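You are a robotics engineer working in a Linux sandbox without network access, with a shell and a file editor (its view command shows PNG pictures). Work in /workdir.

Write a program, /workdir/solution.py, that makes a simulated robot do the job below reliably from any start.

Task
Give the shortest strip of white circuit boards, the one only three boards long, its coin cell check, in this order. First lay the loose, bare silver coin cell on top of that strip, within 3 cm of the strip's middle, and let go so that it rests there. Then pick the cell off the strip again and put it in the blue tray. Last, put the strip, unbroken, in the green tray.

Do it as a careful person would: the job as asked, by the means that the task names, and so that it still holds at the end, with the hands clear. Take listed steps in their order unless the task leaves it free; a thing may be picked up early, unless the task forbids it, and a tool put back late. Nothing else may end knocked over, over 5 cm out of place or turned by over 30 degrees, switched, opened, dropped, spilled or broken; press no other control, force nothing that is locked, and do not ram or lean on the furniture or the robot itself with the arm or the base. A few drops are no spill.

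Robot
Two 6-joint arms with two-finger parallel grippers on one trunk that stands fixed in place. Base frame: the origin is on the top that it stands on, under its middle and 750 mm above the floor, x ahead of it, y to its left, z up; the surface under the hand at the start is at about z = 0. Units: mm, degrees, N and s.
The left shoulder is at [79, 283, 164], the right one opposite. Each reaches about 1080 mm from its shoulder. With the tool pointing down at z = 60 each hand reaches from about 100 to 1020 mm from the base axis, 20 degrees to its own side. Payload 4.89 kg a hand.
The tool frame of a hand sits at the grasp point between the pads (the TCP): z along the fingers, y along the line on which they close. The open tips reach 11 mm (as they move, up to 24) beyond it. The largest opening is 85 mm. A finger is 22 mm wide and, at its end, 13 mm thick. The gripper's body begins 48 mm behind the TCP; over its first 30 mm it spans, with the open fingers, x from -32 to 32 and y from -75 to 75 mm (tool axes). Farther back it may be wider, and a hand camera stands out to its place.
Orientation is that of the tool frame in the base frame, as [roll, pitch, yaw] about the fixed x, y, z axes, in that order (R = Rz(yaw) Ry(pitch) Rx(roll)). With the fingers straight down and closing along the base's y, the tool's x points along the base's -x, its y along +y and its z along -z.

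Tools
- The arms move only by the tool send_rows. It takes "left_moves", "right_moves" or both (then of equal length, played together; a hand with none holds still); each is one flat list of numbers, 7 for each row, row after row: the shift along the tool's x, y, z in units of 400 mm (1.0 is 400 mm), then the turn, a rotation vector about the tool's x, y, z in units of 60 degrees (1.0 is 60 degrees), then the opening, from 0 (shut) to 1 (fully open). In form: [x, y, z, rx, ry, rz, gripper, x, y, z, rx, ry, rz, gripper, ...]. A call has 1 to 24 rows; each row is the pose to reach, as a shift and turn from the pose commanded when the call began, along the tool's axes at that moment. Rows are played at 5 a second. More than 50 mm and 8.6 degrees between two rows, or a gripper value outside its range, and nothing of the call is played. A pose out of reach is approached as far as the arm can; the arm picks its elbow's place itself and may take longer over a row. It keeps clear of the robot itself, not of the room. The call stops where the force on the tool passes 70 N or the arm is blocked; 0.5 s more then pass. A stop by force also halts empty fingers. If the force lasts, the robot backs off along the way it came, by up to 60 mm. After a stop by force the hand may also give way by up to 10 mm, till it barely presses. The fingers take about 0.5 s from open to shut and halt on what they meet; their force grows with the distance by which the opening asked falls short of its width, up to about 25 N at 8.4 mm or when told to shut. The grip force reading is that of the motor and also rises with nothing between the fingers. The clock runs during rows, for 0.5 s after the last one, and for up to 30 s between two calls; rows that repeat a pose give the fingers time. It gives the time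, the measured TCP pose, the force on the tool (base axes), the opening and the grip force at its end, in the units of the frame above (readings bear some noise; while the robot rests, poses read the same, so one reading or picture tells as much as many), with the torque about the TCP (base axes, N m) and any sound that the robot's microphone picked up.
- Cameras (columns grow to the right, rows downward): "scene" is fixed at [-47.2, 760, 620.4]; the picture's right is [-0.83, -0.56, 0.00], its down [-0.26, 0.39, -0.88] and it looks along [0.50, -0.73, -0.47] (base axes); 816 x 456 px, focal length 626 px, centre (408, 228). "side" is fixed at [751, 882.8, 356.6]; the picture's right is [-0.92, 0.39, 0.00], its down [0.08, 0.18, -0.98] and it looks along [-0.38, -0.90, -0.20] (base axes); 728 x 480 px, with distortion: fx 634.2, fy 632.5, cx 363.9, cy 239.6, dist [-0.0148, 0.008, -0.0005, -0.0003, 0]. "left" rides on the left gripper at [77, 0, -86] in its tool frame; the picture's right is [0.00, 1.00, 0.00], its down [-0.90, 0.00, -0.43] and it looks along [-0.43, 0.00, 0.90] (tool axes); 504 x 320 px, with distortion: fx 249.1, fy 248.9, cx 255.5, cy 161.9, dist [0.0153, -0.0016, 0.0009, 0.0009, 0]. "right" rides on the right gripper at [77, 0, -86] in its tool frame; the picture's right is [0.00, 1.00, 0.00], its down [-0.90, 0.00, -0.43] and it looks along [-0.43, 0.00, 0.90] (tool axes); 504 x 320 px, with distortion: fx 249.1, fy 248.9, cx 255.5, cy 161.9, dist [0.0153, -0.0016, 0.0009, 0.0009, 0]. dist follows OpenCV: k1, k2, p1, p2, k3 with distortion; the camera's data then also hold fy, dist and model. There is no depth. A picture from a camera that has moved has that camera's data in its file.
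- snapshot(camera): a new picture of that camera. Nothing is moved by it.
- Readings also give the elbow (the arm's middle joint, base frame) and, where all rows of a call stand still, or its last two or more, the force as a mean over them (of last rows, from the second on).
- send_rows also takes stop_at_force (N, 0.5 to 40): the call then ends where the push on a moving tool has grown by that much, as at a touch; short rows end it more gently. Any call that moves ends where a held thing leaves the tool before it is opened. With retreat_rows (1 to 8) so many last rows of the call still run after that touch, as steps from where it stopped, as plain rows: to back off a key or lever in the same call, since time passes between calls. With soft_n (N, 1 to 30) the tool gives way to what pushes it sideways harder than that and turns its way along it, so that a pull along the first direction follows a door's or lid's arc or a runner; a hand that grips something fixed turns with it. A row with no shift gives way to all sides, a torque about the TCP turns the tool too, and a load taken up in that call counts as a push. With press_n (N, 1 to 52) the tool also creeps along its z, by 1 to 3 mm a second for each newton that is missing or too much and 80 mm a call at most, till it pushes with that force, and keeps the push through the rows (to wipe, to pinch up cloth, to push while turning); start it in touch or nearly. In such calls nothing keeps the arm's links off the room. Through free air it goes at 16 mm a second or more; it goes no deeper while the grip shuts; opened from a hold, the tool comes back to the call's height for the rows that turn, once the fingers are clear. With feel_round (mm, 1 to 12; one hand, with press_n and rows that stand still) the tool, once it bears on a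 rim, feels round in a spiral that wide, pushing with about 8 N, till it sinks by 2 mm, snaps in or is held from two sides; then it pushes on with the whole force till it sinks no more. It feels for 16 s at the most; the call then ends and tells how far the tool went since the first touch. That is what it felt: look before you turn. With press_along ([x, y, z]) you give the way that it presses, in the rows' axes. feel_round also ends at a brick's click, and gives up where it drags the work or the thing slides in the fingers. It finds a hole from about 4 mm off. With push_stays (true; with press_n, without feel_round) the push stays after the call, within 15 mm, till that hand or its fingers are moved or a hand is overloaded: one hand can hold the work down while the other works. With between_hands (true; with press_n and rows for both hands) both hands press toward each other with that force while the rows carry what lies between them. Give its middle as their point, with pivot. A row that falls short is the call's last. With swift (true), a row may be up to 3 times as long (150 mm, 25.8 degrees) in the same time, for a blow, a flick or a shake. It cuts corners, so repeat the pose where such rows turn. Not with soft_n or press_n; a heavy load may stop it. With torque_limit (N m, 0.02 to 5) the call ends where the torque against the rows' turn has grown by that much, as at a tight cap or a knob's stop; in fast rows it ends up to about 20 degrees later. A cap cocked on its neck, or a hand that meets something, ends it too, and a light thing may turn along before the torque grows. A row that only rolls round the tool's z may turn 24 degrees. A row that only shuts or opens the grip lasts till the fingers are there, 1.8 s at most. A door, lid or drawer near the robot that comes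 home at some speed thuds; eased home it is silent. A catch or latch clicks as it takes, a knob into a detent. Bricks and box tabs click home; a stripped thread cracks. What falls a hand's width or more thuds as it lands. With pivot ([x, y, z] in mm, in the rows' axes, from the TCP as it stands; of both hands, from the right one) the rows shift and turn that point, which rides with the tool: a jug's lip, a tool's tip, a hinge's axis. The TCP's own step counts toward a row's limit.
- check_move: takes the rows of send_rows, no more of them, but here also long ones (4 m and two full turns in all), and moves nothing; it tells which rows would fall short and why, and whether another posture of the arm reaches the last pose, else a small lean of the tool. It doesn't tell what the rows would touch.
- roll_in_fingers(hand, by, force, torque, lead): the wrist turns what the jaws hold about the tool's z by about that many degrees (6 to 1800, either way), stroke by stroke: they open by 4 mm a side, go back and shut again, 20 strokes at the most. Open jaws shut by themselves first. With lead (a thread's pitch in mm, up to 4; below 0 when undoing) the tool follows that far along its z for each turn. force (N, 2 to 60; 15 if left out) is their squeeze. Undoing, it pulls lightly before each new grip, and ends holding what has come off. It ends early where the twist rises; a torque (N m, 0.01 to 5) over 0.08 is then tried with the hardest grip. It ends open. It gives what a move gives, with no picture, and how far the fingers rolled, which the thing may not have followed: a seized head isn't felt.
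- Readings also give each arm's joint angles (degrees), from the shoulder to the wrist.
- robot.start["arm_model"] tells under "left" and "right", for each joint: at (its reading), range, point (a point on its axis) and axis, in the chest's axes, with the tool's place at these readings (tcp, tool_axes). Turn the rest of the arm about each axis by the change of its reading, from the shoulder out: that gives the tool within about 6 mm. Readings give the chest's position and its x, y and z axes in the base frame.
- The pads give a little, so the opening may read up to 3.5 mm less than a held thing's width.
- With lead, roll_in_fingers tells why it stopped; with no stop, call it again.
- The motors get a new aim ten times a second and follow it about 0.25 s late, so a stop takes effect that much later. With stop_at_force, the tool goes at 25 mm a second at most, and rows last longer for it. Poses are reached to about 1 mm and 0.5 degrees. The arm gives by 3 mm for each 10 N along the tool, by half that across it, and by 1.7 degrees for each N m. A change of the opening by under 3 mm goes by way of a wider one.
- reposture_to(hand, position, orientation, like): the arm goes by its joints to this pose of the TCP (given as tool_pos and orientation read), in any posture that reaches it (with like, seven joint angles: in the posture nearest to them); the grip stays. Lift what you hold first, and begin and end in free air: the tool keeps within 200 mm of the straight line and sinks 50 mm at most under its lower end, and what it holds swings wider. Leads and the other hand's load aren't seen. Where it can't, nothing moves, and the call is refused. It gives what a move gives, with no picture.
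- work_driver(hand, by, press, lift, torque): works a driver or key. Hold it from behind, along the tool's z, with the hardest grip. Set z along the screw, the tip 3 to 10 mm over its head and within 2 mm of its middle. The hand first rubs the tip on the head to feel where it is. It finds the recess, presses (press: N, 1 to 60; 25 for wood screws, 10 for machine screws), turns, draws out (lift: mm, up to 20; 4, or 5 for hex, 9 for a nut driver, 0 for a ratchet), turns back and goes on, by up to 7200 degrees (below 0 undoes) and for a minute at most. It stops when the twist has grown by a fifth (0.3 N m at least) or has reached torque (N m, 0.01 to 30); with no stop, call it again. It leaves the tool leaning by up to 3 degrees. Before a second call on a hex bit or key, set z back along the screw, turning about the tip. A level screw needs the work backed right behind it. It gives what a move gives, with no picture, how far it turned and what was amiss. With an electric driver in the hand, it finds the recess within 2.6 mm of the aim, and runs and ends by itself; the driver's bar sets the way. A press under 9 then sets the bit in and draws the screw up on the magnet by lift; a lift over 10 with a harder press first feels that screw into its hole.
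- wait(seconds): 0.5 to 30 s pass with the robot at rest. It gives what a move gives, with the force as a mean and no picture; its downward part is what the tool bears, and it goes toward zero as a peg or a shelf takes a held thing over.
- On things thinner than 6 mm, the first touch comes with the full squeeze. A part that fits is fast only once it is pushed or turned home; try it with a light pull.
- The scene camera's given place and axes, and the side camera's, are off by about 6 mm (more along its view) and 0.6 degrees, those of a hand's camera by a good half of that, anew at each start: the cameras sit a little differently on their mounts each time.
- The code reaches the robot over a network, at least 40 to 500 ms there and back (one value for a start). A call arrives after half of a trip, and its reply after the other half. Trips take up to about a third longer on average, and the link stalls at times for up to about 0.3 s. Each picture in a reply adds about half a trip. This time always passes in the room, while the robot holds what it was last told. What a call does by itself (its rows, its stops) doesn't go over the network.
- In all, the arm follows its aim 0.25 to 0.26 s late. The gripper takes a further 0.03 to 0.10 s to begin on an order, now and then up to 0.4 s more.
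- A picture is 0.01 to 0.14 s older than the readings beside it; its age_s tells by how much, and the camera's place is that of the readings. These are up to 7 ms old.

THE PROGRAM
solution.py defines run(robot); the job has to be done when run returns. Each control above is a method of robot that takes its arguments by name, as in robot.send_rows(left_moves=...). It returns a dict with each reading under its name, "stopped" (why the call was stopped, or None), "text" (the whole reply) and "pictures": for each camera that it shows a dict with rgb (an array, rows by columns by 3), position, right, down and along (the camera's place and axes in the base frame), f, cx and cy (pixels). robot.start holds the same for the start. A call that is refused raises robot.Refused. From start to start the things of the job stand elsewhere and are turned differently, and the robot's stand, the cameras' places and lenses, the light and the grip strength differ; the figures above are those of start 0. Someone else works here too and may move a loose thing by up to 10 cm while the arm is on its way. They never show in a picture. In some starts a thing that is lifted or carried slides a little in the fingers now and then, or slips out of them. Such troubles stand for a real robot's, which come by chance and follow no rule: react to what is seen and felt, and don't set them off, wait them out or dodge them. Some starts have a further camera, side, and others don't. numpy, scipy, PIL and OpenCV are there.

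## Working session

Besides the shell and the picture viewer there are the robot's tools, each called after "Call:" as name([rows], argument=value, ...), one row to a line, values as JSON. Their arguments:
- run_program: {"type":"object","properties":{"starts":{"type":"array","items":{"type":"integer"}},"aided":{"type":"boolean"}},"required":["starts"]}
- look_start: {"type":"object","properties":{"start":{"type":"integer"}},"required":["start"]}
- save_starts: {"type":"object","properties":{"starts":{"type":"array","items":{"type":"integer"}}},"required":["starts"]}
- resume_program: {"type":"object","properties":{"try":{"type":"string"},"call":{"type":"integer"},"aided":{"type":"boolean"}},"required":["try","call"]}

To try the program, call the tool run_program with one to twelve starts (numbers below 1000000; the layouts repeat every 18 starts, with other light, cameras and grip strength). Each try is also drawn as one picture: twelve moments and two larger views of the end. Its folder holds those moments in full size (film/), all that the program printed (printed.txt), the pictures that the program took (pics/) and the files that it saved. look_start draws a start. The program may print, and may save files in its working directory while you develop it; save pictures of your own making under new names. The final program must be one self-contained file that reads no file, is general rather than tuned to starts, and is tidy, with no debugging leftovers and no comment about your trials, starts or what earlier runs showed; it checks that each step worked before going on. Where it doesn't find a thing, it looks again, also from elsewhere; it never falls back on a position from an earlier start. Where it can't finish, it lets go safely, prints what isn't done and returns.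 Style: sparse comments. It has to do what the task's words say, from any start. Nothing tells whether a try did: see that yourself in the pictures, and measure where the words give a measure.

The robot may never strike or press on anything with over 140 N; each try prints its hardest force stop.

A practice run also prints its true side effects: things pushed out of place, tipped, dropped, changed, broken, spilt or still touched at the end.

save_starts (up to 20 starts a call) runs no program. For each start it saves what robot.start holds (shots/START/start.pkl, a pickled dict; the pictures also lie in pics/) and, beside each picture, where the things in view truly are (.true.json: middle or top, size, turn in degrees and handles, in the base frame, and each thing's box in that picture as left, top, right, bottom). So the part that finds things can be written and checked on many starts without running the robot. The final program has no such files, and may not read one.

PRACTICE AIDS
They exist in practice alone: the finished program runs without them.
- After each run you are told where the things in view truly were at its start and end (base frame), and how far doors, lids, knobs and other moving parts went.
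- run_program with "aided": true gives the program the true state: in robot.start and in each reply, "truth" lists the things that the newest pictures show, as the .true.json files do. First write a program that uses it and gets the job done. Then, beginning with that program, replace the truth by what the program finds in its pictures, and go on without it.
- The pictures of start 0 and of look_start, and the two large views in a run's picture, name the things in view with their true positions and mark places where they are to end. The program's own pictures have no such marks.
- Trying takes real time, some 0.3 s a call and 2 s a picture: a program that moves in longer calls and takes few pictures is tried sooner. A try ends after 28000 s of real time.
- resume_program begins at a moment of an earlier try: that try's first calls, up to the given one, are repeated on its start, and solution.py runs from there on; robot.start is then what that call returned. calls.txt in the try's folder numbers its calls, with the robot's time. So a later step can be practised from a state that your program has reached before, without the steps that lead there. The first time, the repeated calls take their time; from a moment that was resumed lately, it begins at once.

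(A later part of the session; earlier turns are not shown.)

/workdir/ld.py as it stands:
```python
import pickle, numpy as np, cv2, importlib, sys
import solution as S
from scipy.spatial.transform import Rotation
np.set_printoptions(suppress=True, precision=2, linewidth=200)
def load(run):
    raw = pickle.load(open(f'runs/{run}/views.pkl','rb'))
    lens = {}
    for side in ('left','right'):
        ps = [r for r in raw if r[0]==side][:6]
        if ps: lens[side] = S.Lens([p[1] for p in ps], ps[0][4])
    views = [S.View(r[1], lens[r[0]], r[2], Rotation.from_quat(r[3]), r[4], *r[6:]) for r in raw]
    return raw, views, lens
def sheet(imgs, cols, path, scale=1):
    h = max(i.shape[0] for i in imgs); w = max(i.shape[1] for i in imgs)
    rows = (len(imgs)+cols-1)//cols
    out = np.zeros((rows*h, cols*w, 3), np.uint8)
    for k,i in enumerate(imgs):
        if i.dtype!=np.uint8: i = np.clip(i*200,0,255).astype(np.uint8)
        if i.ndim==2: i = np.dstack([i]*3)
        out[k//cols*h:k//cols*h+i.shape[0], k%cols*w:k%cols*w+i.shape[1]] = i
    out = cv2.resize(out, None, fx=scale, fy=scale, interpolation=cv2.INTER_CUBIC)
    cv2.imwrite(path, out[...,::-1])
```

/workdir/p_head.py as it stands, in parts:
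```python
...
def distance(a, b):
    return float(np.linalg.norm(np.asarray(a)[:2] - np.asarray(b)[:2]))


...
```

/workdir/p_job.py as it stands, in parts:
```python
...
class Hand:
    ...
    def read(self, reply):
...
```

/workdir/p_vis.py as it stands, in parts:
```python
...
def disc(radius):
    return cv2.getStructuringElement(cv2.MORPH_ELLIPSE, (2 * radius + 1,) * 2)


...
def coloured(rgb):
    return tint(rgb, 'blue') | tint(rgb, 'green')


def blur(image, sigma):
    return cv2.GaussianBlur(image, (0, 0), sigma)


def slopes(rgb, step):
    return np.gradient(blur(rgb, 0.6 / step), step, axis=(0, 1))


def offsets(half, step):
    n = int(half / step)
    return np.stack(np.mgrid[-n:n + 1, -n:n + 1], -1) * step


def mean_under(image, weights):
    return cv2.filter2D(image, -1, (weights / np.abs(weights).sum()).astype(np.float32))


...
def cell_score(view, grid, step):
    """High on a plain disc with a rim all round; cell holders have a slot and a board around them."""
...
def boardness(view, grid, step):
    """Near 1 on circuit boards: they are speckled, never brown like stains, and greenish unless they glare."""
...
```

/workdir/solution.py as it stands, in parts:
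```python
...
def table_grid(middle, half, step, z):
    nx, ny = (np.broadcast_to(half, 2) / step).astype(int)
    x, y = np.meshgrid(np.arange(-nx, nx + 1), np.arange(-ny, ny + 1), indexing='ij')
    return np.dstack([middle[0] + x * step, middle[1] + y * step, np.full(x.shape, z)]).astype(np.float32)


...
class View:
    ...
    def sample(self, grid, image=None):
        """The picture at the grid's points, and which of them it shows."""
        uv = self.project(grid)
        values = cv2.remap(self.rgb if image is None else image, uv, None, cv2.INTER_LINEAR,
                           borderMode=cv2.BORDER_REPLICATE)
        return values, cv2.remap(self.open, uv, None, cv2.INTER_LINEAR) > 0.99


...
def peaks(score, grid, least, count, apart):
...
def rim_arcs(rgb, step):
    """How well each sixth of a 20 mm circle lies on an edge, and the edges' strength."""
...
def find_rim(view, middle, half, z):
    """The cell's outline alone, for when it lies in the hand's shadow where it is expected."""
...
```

View /workdir/v/a.png

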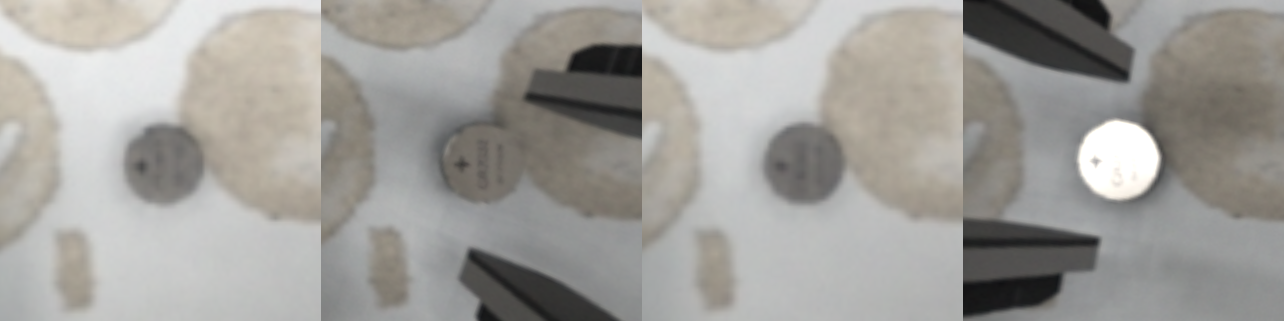

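```bash
cd /workdir && cat > /tmp/a.py <<'E'
import sys; sys.path.insert(0,'/workdir')
from ld import *
raw,views,lens=load('013_start15')
v=views[14]; m=np.array([636.2,185.])
print(S.find_rim(v,m,8,3.2), lens['left'].shift)
g=S.table_grid(m,23,0.5,3.2); rgb,_=v.sample(g); arcs,_=S.rim_arcs(rgb/np.median(rgb),0.5)
sc=(arcs.mean(0)+arcs.min(0))/2
print(S.peaks(sc,g,0.1,3,4))
sheet([rgb/np.median(rgb)*0.7,np.maximum(sc,0).astype(np.float32)*1.2,np.maximum(arcs.mean(0),0)*1.2],3,'v/a.png',4.0)
E
python3 /tmp/a.py; grep -n "snap 14" -B3 -A2 runs/013_start15/trace.txt | cut -c1-150; diff <(sed -n '1,/^# ---- development/p' runs/013_start15/solution.py) <(sed -n '1,/^# ---- development/p' solution.py) | head
```

```text
[Place(xy=array([635.7, 178. ]), yaw=0.0, score=0.547966718673706)] [ 4.77 -1.86  0.02]
[(array([635.7, 178. ]), 0.547966718673706, (np.int64(45), np.int64(32))), (array([636.2, 183. ]), 0.5318336486816406, (np.int64(46), np.int64(42))), (array([632.7, 185.5]), 0.31180432438850403, (np.int64(39), np.int64(47)))]
45-  59.3 #33        > l 21 [636.7, 184.4, 65.1] w 32.8 F 0.2 
46-  60.9 #34        > l 5 [635.9, 185.4, 43.9] w 32.8 F 0.7 
47-  60.9 #34      descend ([636.2 185. ] 22.0 G(70,0,0)) => (False 20.7)
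48:  60.9 #35      snap 14
49-  60.9 #35      see_cell (. [636.2 185. ] 8) => P(635.8,178.0 y0 s0.55)
50-  60.9 #35      back_off ([636.2 185. ] G(70,0,0))
```

View /workdir/v/a.png

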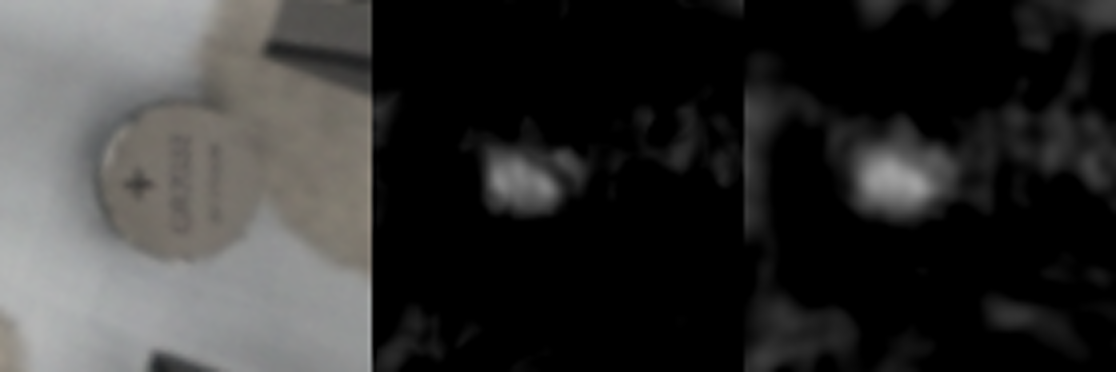

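```bash
cd /workdir && cat > ds.py <<'E'
from ld import *
import glob,os
def allviews(pref=('005','006','007','008','009','01','02','03')):
    for d in sorted(glob.glob('runs/*')):
        run=d[5:]
        if not run.startswith(pref) or not os.path.exists(d+'/views.pkl'): continue
        try: raw,views,lens=load(run)
        except Exception as e: print(run,e); continue
        for i,(r,v) in enumerate(zip(raw,views)):
            if 'coin cell' in r[5] and 'shortest circuit board strip' in r[5]: yield run,i,r,v
E
cat > t10.py <<'E'
from ds import *
H=[]
for run,i,r,v in allviews():
    c=np.array(r[5]['coin cell'][0]); st=np.array(r[5]['shortest circuit board strip'][0])
    if r[2][2]<60 and S.distance(c,r[2])<20 and c[2]<8 and r[4]>28:
        g=S.table_grid(c[:2],25,0.5,c[2]+1.4); rgb,_=v.sample(g); H.append((run,i,c,g,rgb/np.median(rgb),S.distance(c,st)<20))
pickle.dump(H,open('/tmp/hover.pkl','wb')); print(len(H),sum(h[-1] for h in H))
sheet([h[4]*0.7 for h in H],14,'v/a.png',1.0)
E
python3 t10.py
```

```text
58 0
```

View /workdir/v/a.png

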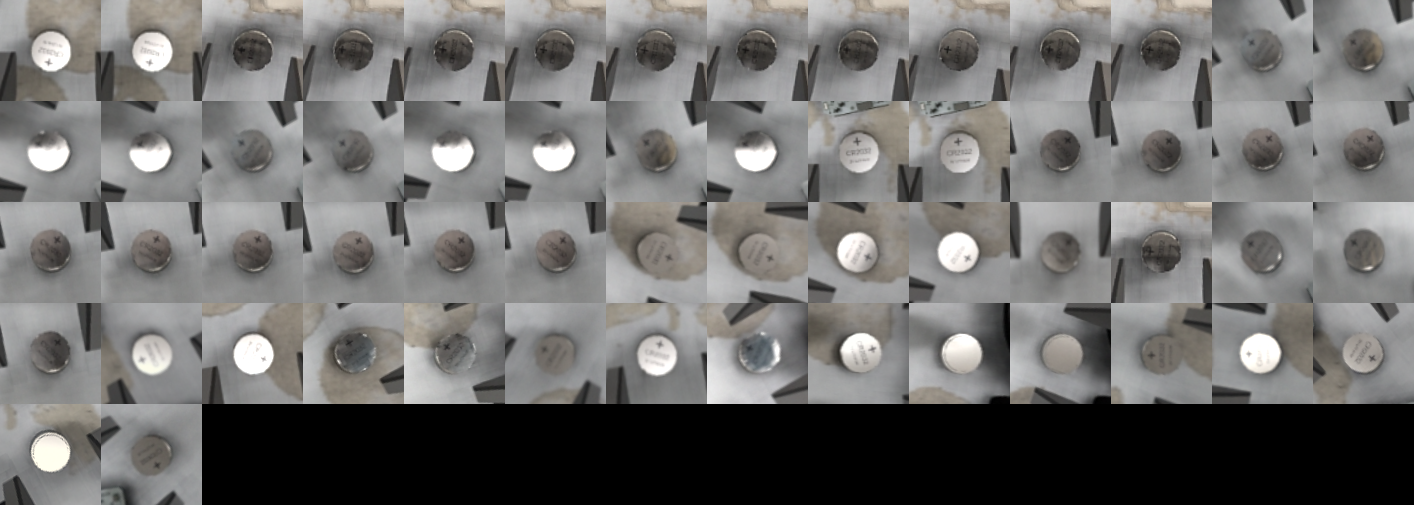

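```bash
cd /workdir && cat > t11.py <<'E'
from ld import *
H=pickle.load(open('/tmp/hover.pkl','rb'))
def arcs_(rgb,step,floor,local=None,sig=0.7):
    gx,gy=S.slopes(rgb,step)
    e=(gx*gx+gy*gy).mean(2)
    den=e+floor**2 if local is None else e+floor**2+local*S.blur(e,2.0/step)
    a,b=(g.mean(2)/den for g in (gx*gx-gy*gy,2*gx*gy))
    spots=S.offsets(13,step); radius,angle=np.linalg.norm(spots,axis=-1),np.arctan2(spots[...,1],spots[...,0])
    out=[]
    for way in np.radians(np.arange(0,360,60)):
        arc=np.exp(-0.5*((radius-10)/sig)**2)*np.maximum(np.cos(angle-way),0)**2; arc/=arc.sum()
        out.append(cv2.filter2D(a,-1,arc*np.cos(2*angle))+cv2.filter2D(b,-1,arc*np.sin(2*angle)))
    return np.array(out)
for name,kw in dict(base=dict(floor=.01),f2=dict(floor=.02),f3=dict(floor=.03),l1=dict(floor=.01,local=1),l2=dict(floor=.01,local=.5),l3=dict(floor=.005,local=1)).items():
    err=[];sc=[];mar=[];far=[]
    for run,i,c,g,rgb,on in H:
        A=arcs_(rgb,.5,**kw); s=(A.mean(0)+A.min(0))/2
        d=np.linalg.norm(g[...,:2]-c[:2],axis=-1)
        s1=np.where(d<9,s,-1); at=np.unravel_index(s1.argmax(),s.shape); err.append(d[at]); sc.append(s1.max())
        mar.append(s[(d>4)&(d<10)].max()/s[d<2.5].max()); far.append(s[(d>8)&(d<13)].max())
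    print(name,'err',np.sort(err)[-5:],np.mean(err).round(2),'score',np.sort(sc)[:4],'ratio',np.sort(mar)[-4:],'far',np.sort(far)[-3:])
E
python3 t11.py
```

```text
base err [2.24 2.5  2.69 4.53 6.52] 1.09 score [0.37 0.39 0.42 0.45] ratio [0.92 0.93 1.01 1.11] far [0.36 0.4  0.41]
f2 err [1.8  2.24 2.24 2.5  4.53] 0.93 score [0.34 0.34 0.38 0.41] ratio [0.9  0.94 0.98 1.07] far [0.28 0.31 0.33]
f3 err [1.8  2.24 2.24 2.5  4.53] 0.93 score [0.3  0.31 0.36 0.37] ratio [0.89 0.95 0.96 1.04] far [0.21 0.24 0.26]
l1 err [2.24 2.5  2.55 2.69 2.83] 0.94 score [0.19 0.2  0.24 0.25] ratio [0.93 0.94 0.95 1.03] far [0.16 0.19 0.2 ]
l2 err [2.06 2.24 2.24 2.5  2.69] 0.92 score [0.24 0.26 0.29 0.32] ratio [0.92 0.94 0.96 1.04] far [0.22 0.26 0.27]
l3 err [2.24 2.24 2.55 2.69 2.83] 0.93 score [0.19 0.2  0.24 0.26] ratio [0.93 0.94 0.95 1.03] far [0.17 0.2  0.21]
```

```bash
cd /workdir && cat >> t11.py <<'E'
print()
def rep(name,f):
    err=[];sc=[];mar=[];far=[]
    for run,i,c,g,rgb,on in H:
        s=f(rgb)
        d=np.linalg.norm(g[...,:2]-c[:2],axis=-1)
        s1=np.where(d<9,s,-1); at=np.unravel_index(s1.argmax(),s.shape); err.append(d[at]); sc.append(s1.max())
        mar.append(s[(d>4)&(d<10)].max()/s[d<2.5].max()); far.append(s[(d>8)&(d<13)].max())
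    print(name,'err',np.sort(err)[-5:],np.mean(err).round(2),'score',np.sort(sc)[:4],'ratio',np.sort(mar)[-4:],'far',np.sort(far)[-3:], np.argsort(mar)[-4:])
mm=lambda A:(A.mean(0)+A.min(0))/2
for fl in (.01,.02):
  for sg in (1.5,3):
    rep(f'hp{fl},{sg}',lambda rgb:mm(arcs_(rgb-S.blur(rgb,sg/.5),.5,fl)))
for fl in (.02,.04,.08):
    rep(f'mean{fl}',lambda rgb:arcs_(rgb,.5,fl).mean(0))
    rep(f'meanl{fl}',lambda rgb:arcs_(rgb,.5,fl,1).mean(0))
rep('meanl.01',lambda rgb:arcs_(rgb,.5,.01,1).mean(0))
rep('meanl.01 2',lambda rgb:arcs_(rgb,.5,.01,3).mean(0))
E
python3 t11.py | tail -13
```

```text
hp0.01,1.5 err [1.8  2.12 2.69 2.92 3.81] 0.98 score [0.3  0.36 0.37 0.4 ] ratio [0.86 0.88 0.92 1.18] far [0.16 0.17 0.18] [50 54 19 14]
hp0.01,3 err [1.8  2.12 2.5  2.69 4.61] 0.97 score [0.36 0.39 0.4  0.4 ] ratio [0.87 0.87 0.94 1.06] far [0.29 0.3  0.35] [54 45 19 14]
hp0.02,1.5 err [1.5  1.58 1.8  2.69 3.81] 0.84 score [0.26 0.29 0.32 0.32] ratio [0.79 0.84 0.89 1.11] far [0.12 0.13 0.13] [50 54 19 14]
hp0.02,3 err [1.8  2.06 2.12 2.5  4.12] 0.85 score [0.31 0.32 0.34 0.35] ratio [0.84 0.84 0.91 1.04] far [0.23 0.24 0.27] [45 56 19 14]
mean0.02 err [2.24 2.5  2.83 3.5  3.61] 1.03 score [0.47 0.47 0.54 0.55] ratio [0.95 0.98 1.   1.08] far [0.34 0.36 0.38] [20 45 53 46]
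meanl0.02 err [1.8  2.06 2.24 3.   3.61] 1.01 score [0.29 0.29 0.31 0.31] ratio [0.86 0.94 0.96 1.12] far [0.19 0.19 0.2 ] [20 53 45 46]
mean0.04 err [1.8  2.24 2.24 2.5  3.61] 0.97 score [0.4  0.43 0.45 0.46] ratio [0.92 0.94 0.96 1.09] far [0.26 0.27 0.3 ] [45 34 53 46]
meanl0.04 err [1.8  2.06 2.24 3.   3.61] 1.01 score [0.27 0.28 0.28 0.29] ratio [0.82 0.91 0.95 1.11] far [0.16 0.16 0.17] [34 53 45 46]
mean0.08 err [1.58 2.06 2.24 2.55 3.35] 1.0 score [0.25 0.29 0.3  0.3 ] ratio [0.87 0.88 0.89 1.06] far [0.25 0.25 0.28] [53 34 45 46]
meanl0.08 err [1.58 2.06 2.24 2.5  3.61] 1.0 score [0.19 0.21 0.21 0.23] ratio [0.81 0.84 0.92 1.08] far [0.15 0.15 0.17] [34 53 45 46]
meanl.01 err [1.58 2.06 2.24 3.   3.61] 1.02 score [0.29 0.3  0.31 0.31] ratio [0.88 0.95 0.97 1.12] far [0.21 0.22 0.22] [20 53 45 46]
meanl.01 2 err [1.8  2.06 2.24 2.69 3.61] 1.01 score [0.17 0.18 0.18 0.18] ratio [0.77 0.87 0.97 1.13] far [0.11 0.12 0.12] [20 53 45 46]
```

```bash
cd /workdir && cat > t12.py <<'E'
from ds import *
from scipy import ndimage as ndi
rows=[];crops=[]
step=1.25
for run,i,r,v in allviews(('008','009','01')):
    if r[2][2]<100 or (i<12 and run[:3] not in('012','013')): continue
    c=np.array(r[5]['coin cell'][0]); st=np.array(r[5]['shortest circuit board strip'][0])
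    mid=v.position[:2]+v.axes[2][:2]/-v.axes[2][2]*v.position[2]*0.6
    g=S.table_grid(mid,230 if r[2][2]<200 else 300,step,3.2); rgb,seen=v.sample(g)
    arcs,energy=S.rim_arcs(rgb,step)
    sc=S.cell_score(v,g,step)
    radius=np.linalg.norm(S.offsets(21,step),axis=-1)
    grey=rgb.mean(2); dark=((grey<0.3)&~S.coloured(rgb)).astype(np.float32)
    near=cv2.dilate(dark,S.disc(3))
    tex=energy/(energy+0.025**2)
    hp,_=S.rim_arcs((rgb-S.blur(rgb,1.5/step))/2,step)
    F=[sc,arcs.min(0),arcs.mean(0),S.mean_under(tex,(radius>14)&(radius<20)),S.mean_under(tex*(1-near),(radius>14)&(radius<20)),S.mean_under(dark,(radius>11)&(radius<14)),
       S.mean_under(grey,radius<7.5),S.mean_under(np.sqrt(energy),radius<5)/(S.mean_under(grey,radius<7.5)+.05),S.mean_under(S.coloured(rgb).astype(np.float32),radius<7.5),hp.min(0),hp.mean(0)]
    base=np.where(sc>-1,arcs.min(0),-1)
    d=np.linalg.norm(g[...,:2]-c[:2],axis=-1)
    P=[(at,0) for xy,s,at in S.peaks(np.where(d>12,base,-1),g,0.3,25,10)]
    if c[2]<8 and (d<6).any() and base[d<6].max()>-1 and base[d<6].min()>-1:
        at=np.unravel_index(np.where(d<6,sc,-2).argmax(),d.shape); P.append((at,1))
    for at,lab in P:
        rows.append((run,i,lab,*g[at][:2],r[2][2],S.distance(g[at],v.position),*[f[at] for f in F]))
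        crops.append((np.clip(v.sample(S.table_grid(g[at],25,0.8,3.2))[0]*200,0,255)).astype(np.uint8))
pickle.dump((rows,crops),open('/tmp/cand.pkl','wb')); print(len(rows),sum(r[2] for r in rows))
E
time python3 t12.py
```

```text
5273 250
real	7m59.721s
user	7m48.550s
sys	0m2.311s
```

```bash
cd /workdir && cat > t13.py <<'E'
from ld import *
rows,crops=pickle.load(open('/tmp/cand.pkl','rb'))
N='lab x y z dist sc amin amean around around2 darkring level slot hue hpmin hpmean'.split()
A=np.array([r[2:] for r in rows],float); F={n:A[:,k] for k,n in enumerate(N)}; globals().update(F)
def rep(name,s,show=False):
    for nm,m in (('look',(z<200)&(dist<175)),('surv',(z>200)&(dist<220))):
        p=np.flatnonzero(m&(lab==1)); n=np.flatnonzero(m&(lab==0)); p=p[np.argsort(s[p])]; n=n[np.argsort(-s[n])]
        print(name,nm,len(p),'pos',s[p[:8]],'neg',s[n[[0,1,2,4,8,16,32]]])
        if show: sheet([crops[k] for k in list(p[:22])+list(n[:44])],22,f'v/{nm}.png',1.1)
base=-6*np.maximum(slot-.03,0)-hue-3*np.maximum(.3-level,0)
rep('old',sc)
rep('a2',amin-.4*around2-.6*np.maximum(darkring-.25,0)+base)
rep('hp',(amin+amean)/4+(hpmin+hpmean)/2*.8-.4*around2-.6*np.maximum(darkring-.25,0)+base)
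rep('hp2',amin/2+hpmin*.8-.4*around2-.6*np.maximum(darkring-.25,0)+base,True)
E
python3 t13.py; python3 -c "
import cv2,numpy as np
cv2.imwrite('/workdir/v/a.png',np.vstack([cv2.imread('/workdir/v/look.png'),cv2.imread('/workdir/v/surv.png')]))"
```

```text
old look 121 pos [-0.12 -0.1  -0.07  0.07  0.07  0.09  0.09  0.22] neg [0.47 0.36 0.31 0.27 0.24 0.19 0.13]
old surv 80 pos [0.19 0.24 0.24 0.25 0.28 0.3  0.3  0.31] neg [0.47 0.46 0.45 0.43 0.4  0.35 0.29]
a2 look 121 pos [-0.12 -0.1  -0.07  0.07  0.07  0.09  0.09  0.22] neg [0.35 0.26 0.25 0.25 0.23 0.19 0.14]
a2 surv 80 pos [0.24 0.24 0.25 0.26 0.28 0.3  0.3  0.31] neg [0.51 0.44 0.44 0.41 0.36 0.34 0.3 ]
hp look 121 pos [-0.26 -0.24 -0.07 -0.04  0.02  0.08  0.21  0.21] neg [0.31 0.27 0.25 0.23 0.21 0.19 0.13]
hp surv 80 pos [0.13 0.14 0.17 0.18 0.24 0.24 0.24 0.24] neg [0.43 0.39 0.38 0.34 0.31 0.29 0.23]
hp2 look 121 pos [-0.34 -0.32 -0.15 -0.13 -0.05 -0.04  0.09  0.12] neg [0.24 0.21 0.2  0.18 0.16 0.12 0.07]
hp2 surv 80 pos [0.07 0.08 0.1  0.12 0.13 0.14 0.14 0.15] neg [0.33 0.3  0.27 0.26 0.24 0.21 0.15]
```

View /workdir/v/a.png

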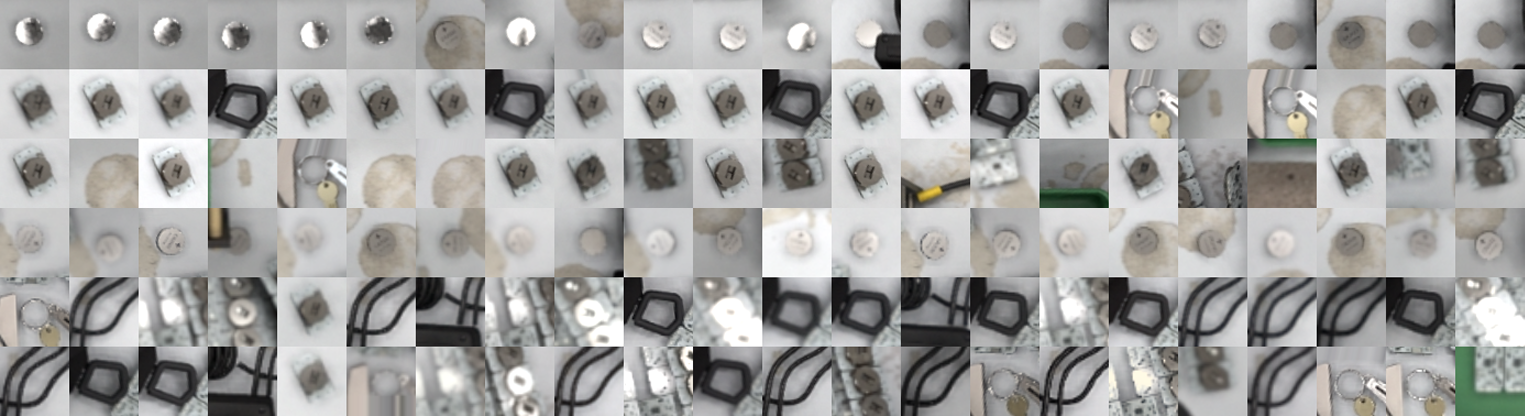

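```bash
cd /workdir && cat > t14.py <<'E'
exec(open('t13.py').read().split("rep('old'")[0])
import os
if not os.path.exists('/tmp/feat.pkl'):
    out=[]
    st=1.25
    class V:
        def __init__(s,rgb): s.rgb=rgb
        def sample(s,g): return s.rgb,None
    for c in crops:
        rgb=cv2.resize(c.astype(np.float32)/200,(41,41),interpolation=cv2.INTER_LINEAR)
        rad=np.linalg.norm(S.offsets(25,st),axis=-1)
        grey=rgb.mean(2); lv=grey[rad<7.5].mean()
        g=S.blur(grey,0.5)
        bh=(cv2.morphologyEx(g,cv2.MORPH_CLOSE,S.disc(2))-g)/(g+0.05)
        b=S.boardness(V(rgb),None,st)[0]
        dk=(grey<0.33)&~S.coloured(rgb)
        out.append((bh[rad<5].mean(), b[(rad>12)&(rad<17)].mean(), b[(rad>14)&(rad<20)].mean(), dk[(rad>9)&(rad<14)].mean(), dk[rad<8.5].mean(),(rgb[rad<7.5].mean(0)[0]-rgb[rad<7.5].mean(0)[2])/lv))
    pickle.dump(np.array(out),open('/tmp/feat.pkl','wb'))
bh,b1,b2,dk,dkin,brown=pickle.load(open('/tmp/feat.pkl','rb')).T
m=(dist<220); P=m&(lab==1)
hold=m&(lab==0)&(amin>.35)
for n,f in dict(bh=bh,b1=b1,b2=b2,dk=dk,dkin=dkin,slot=slot,brown=brown,around=around,around2=around2,amin=amin,amean=amean,hpmin=hpmin).items(): print(n,np.percentile(f[P],[0,5,50,90,97,100]),np.percentile(f[hold],[3,10,25,50,75,97]))
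base=-hue-3*np.maximum(.3-level,0)
rep('old',sc)
rep('n1',amin-.4*around2-.6*np.maximum(dk-.2,0)-6*np.maximum(bh-.04,0)+base)
rep('n2',amin-.3*around2-.4*b1-.6*np.maximum(dk-.2,0)-6*np.maximum(bh-.04,0)+base)
rep('n3',(amin+amean)/2-.3*around2-.6*b1-.8*np.maximum(dk-.15,0)-4*np.maximum(bh-.04,0)+base,True)
cv2.imwrite('/workdir/v/a.png',np.vstack([cv2.imread('/workdir/v/look.png'),cv2.imread('/workdir/v/surv.png')]))
E
python3 t14.py
```

```text
bh [0.   0.   0.03 0.05 0.06 0.13] [0.   0.03 0.06 0.12 0.21 0.42]
b1 [0.   0.   0.11 0.22 0.26 0.32] [0.17 0.38 0.49 0.58 0.67 0.91]
b2 [0.   0.   0.02 0.1  0.14 0.16] [0.15 0.37 0.48 0.59 0.68 0.9 ]
dk [0.   0.   0.   0.   0.   0.13] [0.   0.   0.   0.01 0.09 0.61]
dkin [0.   0.   0.   0.   0.01 0.2 ] [0.   0.   0.   0.01 0.08 0.52]
slot [0.   0.01 0.03 0.04 0.06 0.1 ] [0.02 0.05 0.08 0.11 0.16 0.23]
brown [0.   0.01 0.05 0.08 0.09 0.1 ] [-0.03 -0.02  0.01  0.07  0.11  0.16]
around [0.08 0.11 0.17 0.28 0.32 0.41] [0.36 0.48 0.6  0.69 0.74 0.82]
around2 [0.08 0.11 0.17 0.26 0.32 0.39] [0.04 0.33 0.44 0.58 0.68 0.78]
amin [0.23 0.38 0.81 0.92 0.95 0.98] [0.36 0.38 0.41 0.46 0.56 0.81]
amean [0.37 0.52 0.87 0.94 0.97 0.99] [0.45 0.48 0.52 0.58 0.67 0.87]
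hpmin [-0.07  0.04  0.25  0.49  0.64  0.82] [0.02 0.07 0.13 0.22 0.31 0.56]
old look 121 pos [-0.12 -0.1  -0.07  0.07  0.07  0.09  0.09  0.22] neg [0.47 0.36 0.31 0.27 0.24 0.19 0.13]
old surv 80 pos [0.19 0.24 0.24 0.25 0.28 0.3  0.3  0.31] neg [0.47 0.46 0.45 0.43 0.4  0.35 0.29]
n1 look 121 pos [-0.07 -0.07 -0.01  0.01  0.07  0.12  0.24  0.28] neg [0.47 0.45 0.42 0.37 0.36 0.26 0.22]
n1 surv 80 pos [0.24 0.25 0.26 0.28 0.3  0.3  0.31 0.31] neg [0.51 0.49 0.48 0.46 0.44 0.41 0.38]
n2 look 121 pos [-0.18 -0.14 -0.08 -0.05  0.    0.07  0.2   0.25] neg [0.38 0.27 0.26 0.23 0.22 0.16 0.08]
n2 surv 80 pos [0.24 0.24 0.25 0.27 0.3  0.31 0.31 0.31] neg [0.4  0.37 0.36 0.35 0.34 0.31 0.26]
n3 look 121 pos [0.01 0.03 0.03 0.09 0.1  0.1  0.32 0.33] neg [0.3  0.3  0.3  0.27 0.22 0.11 0.03]
n3 surv 80 pos [0.28 0.3  0.32 0.35 0.37 0.37 0.38 0.38] neg [0.42 0.37 0.37 0.35 0.33 0.3  0.27]
```

View /workdir/v/a.png

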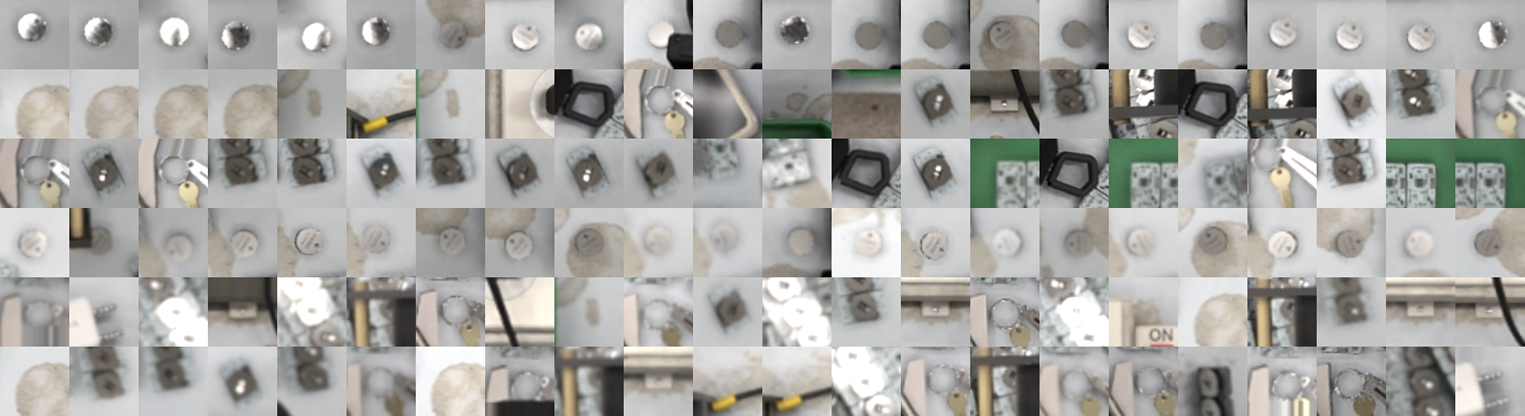

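```bash
cd /workdir && cat > t15.py <<'E'
exec(open('t13.py').read().split("rep('old'")[0])
bh,b1,b2,dk,dkin,brown=pickle.load(open('/tmp/feat.pkl','rb')).T
m=(dist<220)&(z<200)&(lab==1)
for k in np.flatnonzero(m)[np.argsort(sc[m])][:10]: print(rows[k][:2],*['%s %.2f'%(n,globals()[n][k]) for n in 'amin amean hpmin hpmean around around2 bh b1 b2 dk slot level'.split()])
from scipy.optimize import minimize
m=(dist<240)&(hue<.1)&(level>.3)
for names in ('amin amean hpmin hpmean around around2 bh b1 b2 dk slot','amin amean hpmean around b2 dk bh','amin amean around b2 dk bh','amin hpmean around b2 dk','amin hpmean around','amin hpmean around b2 bh', 'amin hpmean around bh'):
    X=np.c_[[globals()[n] for n in names.split()]].T; y=lab*2-1; w=np.where(lab==1,4,1)*np.where(z<200,2,1)*m
    f=lambda t:(w*np.logaddexp(0,-y*(X@t[:-1]+t[-1]))).sum()+.02*(t[:-1]**2*X.std(0)**2*25).sum()
    t=minimize(f,np.zeros(X.shape[1]+1)).x; print(names,t,f(t).round(1))
    rep('   ',(X@t[:-1]+t[-1])/10-10*(~m))
E
python3 t15.py
```

```text
('008_start3', 39) amin 0.35 amean 0.49 hpmin -0.05 hpmean 0.11 around 0.19 around2 0.19 bh 0.07 b1 0.21 b2 0.13 dk 0.00 slot 0.10 level 0.57
('008_start3', 24) amin 0.33 amean 0.44 hpmin -0.07 hpmean 0.02 around 0.22 around2 0.22 bh 0.08 b1 0.23 b2 0.16 dk 0.00 slot 0.09 level 0.67
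('008_start3', 28) amin 0.24 amean 0.51 hpmin 0.04 hpmean 0.16 around 0.19 around2 0.19 bh 0.08 b1 0.23 b2 0.14 dk 0.00 slot 0.07 level 0.51
('008_start1', 31) amin 0.56 amean 0.74 hpmin 0.41 hpmean 0.53 around 0.17 around2 0.17 bh 0.13 b1 0.32 b2 0.10 dk 0.00 slot 0.10 level 1.25
('008_start1', 16) amin 0.23 amean 0.37 hpmin 0.26 hpmean 0.40 around 0.29 around2 0.29 bh 0.00 b1 0.19 b2 0.07 dk 0.00 slot 0.04 level 1.47
('008_start3', 20) amin 0.55 amean 0.59 hpmin 0.18 hpmean 0.47 around 0.12 around2 0.12 bh 0.00 b1 0.11 b2 0.00 dk 0.00 slot 0.10 level 1.14
('008_start3', 16) amin 0.49 amean 0.59 hpmin 0.03 hpmean 0.11 around 0.19 around2 0.19 bh 0.11 b1 0.20 b2 0.14 dk 0.00 slot 0.08 level 0.44
('008_start3', 43) amin 0.49 amean 0.57 hpmin -0.03 hpmean 0.08 around 0.19 around2 0.19 bh 0.05 b1 0.14 b2 0.05 dk 0.00 slot 0.06 level 0.41
('013_start14', 39) amin 0.36 amean 0.72 hpmin 0.17 hpmean 0.33 around 0.30 around2 0.30 bh 0.00 b1 0.17 b2 0.10 dk 0.00 slot 0.01 level 0.62
('008_start3', 31) amin 0.35 amean 0.54 hpmin 0.06 hpmean 0.17 around 0.17 around2 0.17 bh 0.01 b1 0.11 b2 0.05 dk 0.00 slot 0.03 level 1.06
amin amean hpmin hpmean around around2 bh b1 b2 dk slot [ -1.79  13.61  -5.18  11.72 -17.14 -11.17  -1.45  -1.94  -4.98 -10.29  -5.75   1.22] 97.4
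    look 121 pos [-0.07  0.    0.11  0.17  0.17  0.21  0.24  0.26] neg [ 0.26  0.25  0.2   0.19 -0.34 -0.43 -0.48]
    surv 80 pos [-0.03  0.11  0.13  0.13  0.18  0.25  0.26  0.29] neg [ 0.33  0.23  0.21  0.12 -0.11 -0.21 -0.28]
amin amean hpmean around b2 dk bh [ -2.67  13.56   6.36 -24.04  -8.73  -7.06  -5.77   1.21] 108.1
    look 121 pos [-0.06  0.04  0.05  0.06  0.14  0.21  0.22  0.24] neg [ 0.26  0.24  0.2   0.2  -0.29 -0.39 -0.46]
    surv 80 pos [-0.13  0.11  0.12  0.15  0.22  0.24  0.26  0.28] neg [ 0.33  0.22  0.2   0.14 -0.06 -0.16 -0.22]
amin amean around b2 dk bh [ -2.37  16.26 -21.34  -9.29  -6.95  -7.79   0.35] 117.0
    look 121 pos [-0.1   0.01  0.03  0.05  0.16  0.21  0.22  0.26] neg [ 0.26  0.25  0.22  0.2  -0.23 -0.43 -0.5 ]
    surv 80 pos [-0.05  0.16  0.16  0.21  0.25  0.28  0.28  0.28] neg [ 0.38  0.24  0.23  0.14 -0.01 -0.1  -0.19]
amin hpmean around b2 dk [  7.34   8.5  -25.1   -9.88  -8.3    4.31] 121.0
    look 121 pos [-0.01  0.06  0.07  0.12  0.14  0.15  0.17  0.2 ] neg [ 0.35  0.3   0.26  0.19 -0.26 -0.39 -0.44]
    surv 80 pos [-0.18  0.02  0.04  0.12  0.18  0.22  0.27  0.28] neg [ 0.34  0.23  0.22  0.17 -0.03 -0.1  -0.2 ]
amin hpmean around [  7.74   8.75 -34.11   4.93] 172.1
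    look 121 pos [-0.02  0.03  0.03  0.04  0.15  0.16  0.16  0.17] neg [ 0.71  0.34  0.32  0.19 -0.11 -0.25 -0.3 ]
    surv 80 pos [-0.16 -0.05 -0.03 -0.01  0.09  0.13  0.16  0.21] neg [ 0.62  0.32  0.15  0.1  -0.07 -0.13 -0.2 ]
amin hpmean around b2 bh [  7.71   7.64 -24.5   -6.55 -12.7    3.89] 146.7
    look 121 pos [-0.08  0.02  0.05  0.09  0.11  0.12  0.16  0.19] neg [ 0.48  0.31  0.27  0.18 -0.14 -0.34 -0.45]
    surv 80 pos [-0.08  0.    0.05  0.08  0.13  0.19  0.21  0.23] neg [ 0.49  0.3   0.21  0.15 -0.02 -0.14 -0.21]
amin hpmean around bh [  8.15   7.47 -30.42 -18.25   4.74] 153.9
    look 121 pos [-0.05 -0.02  0.08  0.09  0.1   0.12  0.18  0.21] neg [ 0.43  0.35  0.29  0.16 -0.01 -0.26 -0.37]
    surv 80 pos [-0.1  -0.04  0.02  0.06  0.11  0.16  0.19  0.19] neg [ 0.49  0.33  0.2   0.13 -0.09 -0.14 -0.19]
```

```bash
cd /workdir && cat > t16.py <<'E'
exec(open('t13.py').read().split("rep('old'")[0])
bh,b1,b2,dk,dkin,brown=pickle.load(open('/tmp/feat.pkl','rb')).T
st=1.25; sp=S.offsets(25,st); rad=np.linalg.norm(sp,axis=-1); ang=np.arctan2(sp[...,1],sp[...,0])
W=[((rad>13.5)&(rad<19))*np.maximum(np.cos(ang-w),0)**4 for w in np.radians(np.arange(0,360,45))]; W=[w/w.sum() for w in W]
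opp=[];srt=[]
for c in crops:
    rgb=cv2.resize(c.astype(np.float32)/200,(41,41),interpolation=cv2.INTER_LINEAR)
    gx,gy=S.slopes(rgb,st); e=(gx*gx+gy*gy).mean(2); t=e/(e+.025**2)
    s=np.array([(t*w).sum() for w in W]); opp.append(np.minimum(s[:4],s[4:]).max()); srt.append(np.sort(s))
opp=np.array(opp); srt=np.array(srt)
P=(dist<220)&(lab==1); hold=(dist<220)&(lab==0)&(amin>.35)
for n,f in dict(opp=opp,around=around).items(): print(n,np.percentile(f[P],[0,5,50,90,97,100]),np.percentile(f[hold],[1,3,10,25,50,75,97]))
base=-hue-3*np.maximum(.3-level,0)
rep('a',(amin+amean)/2+.5*hpmean-around-.5*b2-.6*dk+base)
rep('b',(amin+amean)/2+.5*hpmean-1.3*opp+base)
rep('c',(amin+amean)/2-1.2*opp+base)
rep('d',(amin+amean)/2-opp-.3*b2-.5*dk+base)
rep('e',(amin+amean)/2+.4*hpmean-1.2*opp-3*np.maximum(bh-.04,0)-.5*dk+base)
rep('f',(amin+amean)/2+.4*hpmean-1.2*opp-3*np.maximum(slot-.04,0)-.5*dk+base,True)
cv2.imwrite('/workdir/v/a.png',np.vstack([cv2.imread('/workdir/v/look.png'),cv2.imread('/workdir/v/surv.png')]))
E
python3 t16.py
```

```text
opp [0.06 0.11 0.2  0.29 0.36 0.56] [0.09 0.32 0.49 0.6  0.68 0.74 0.81]
around [0.08 0.11 0.17 0.28 0.32 0.41] [0.09 0.36 0.48 0.6  0.69 0.74 0.82]
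a look 121 pos [0.1  0.18 0.19 0.2  0.22 0.28 0.3  0.34] neg [0.32 0.28 0.24 0.24 0.22 0.13 0.09]
a surv 80 pos [0.01 0.22 0.28 0.28 0.29 0.29 0.33 0.35] neg [0.55 0.45 0.38 0.32 0.3  0.26 0.23]
b look 121 pos [0.17 0.18 0.24 0.26 0.28 0.31 0.33 0.35] neg [0.6  0.37 0.35 0.33 0.3  0.26 0.21]
b surv 80 pos [0.01 0.17 0.19 0.19 0.23 0.25 0.28 0.3 ] neg [0.59 0.56 0.5  0.49 0.46 0.43 0.36]
c look 121 pos [-0.    0.13  0.14  0.2   0.21  0.24  0.24  0.25] neg [0.5  0.32 0.3  0.28 0.21 0.11 0.07]
c surv 80 pos [0.02 0.1  0.12 0.15 0.16 0.18 0.18 0.21] neg [0.55 0.45 0.42 0.41 0.34 0.28 0.21]
d look 121 pos [0.02 0.16 0.17 0.18 0.23 0.24 0.25 0.25] neg [ 0.27  0.26  0.1   0.06  0.05  0.02 -0.01]
d surv 80 pos [0.08 0.13 0.14 0.17 0.19 0.21 0.24 0.24] neg [0.31 0.31 0.25 0.24 0.2  0.17 0.13]
e look 121 pos [0.14 0.15 0.19 0.21 0.22 0.22 0.27 0.28] neg [0.31 0.3  0.15 0.14 0.11 0.07 0.01]
e surv 80 pos [0.04 0.14 0.18 0.21 0.25 0.25 0.28 0.31] neg [0.4  0.35 0.33 0.3  0.25 0.23 0.16]
f look 121 pos [0.12 0.15 0.15 0.19 0.23 0.24 0.25 0.28] neg [0.31 0.3  0.15 0.12 0.09 0.04 0.  ]
f surv 80 pos [0.04 0.14 0.19 0.21 0.25 0.25 0.28 0.31] neg [0.34 0.33 0.33 0.3  0.25 0.21 0.15]
```

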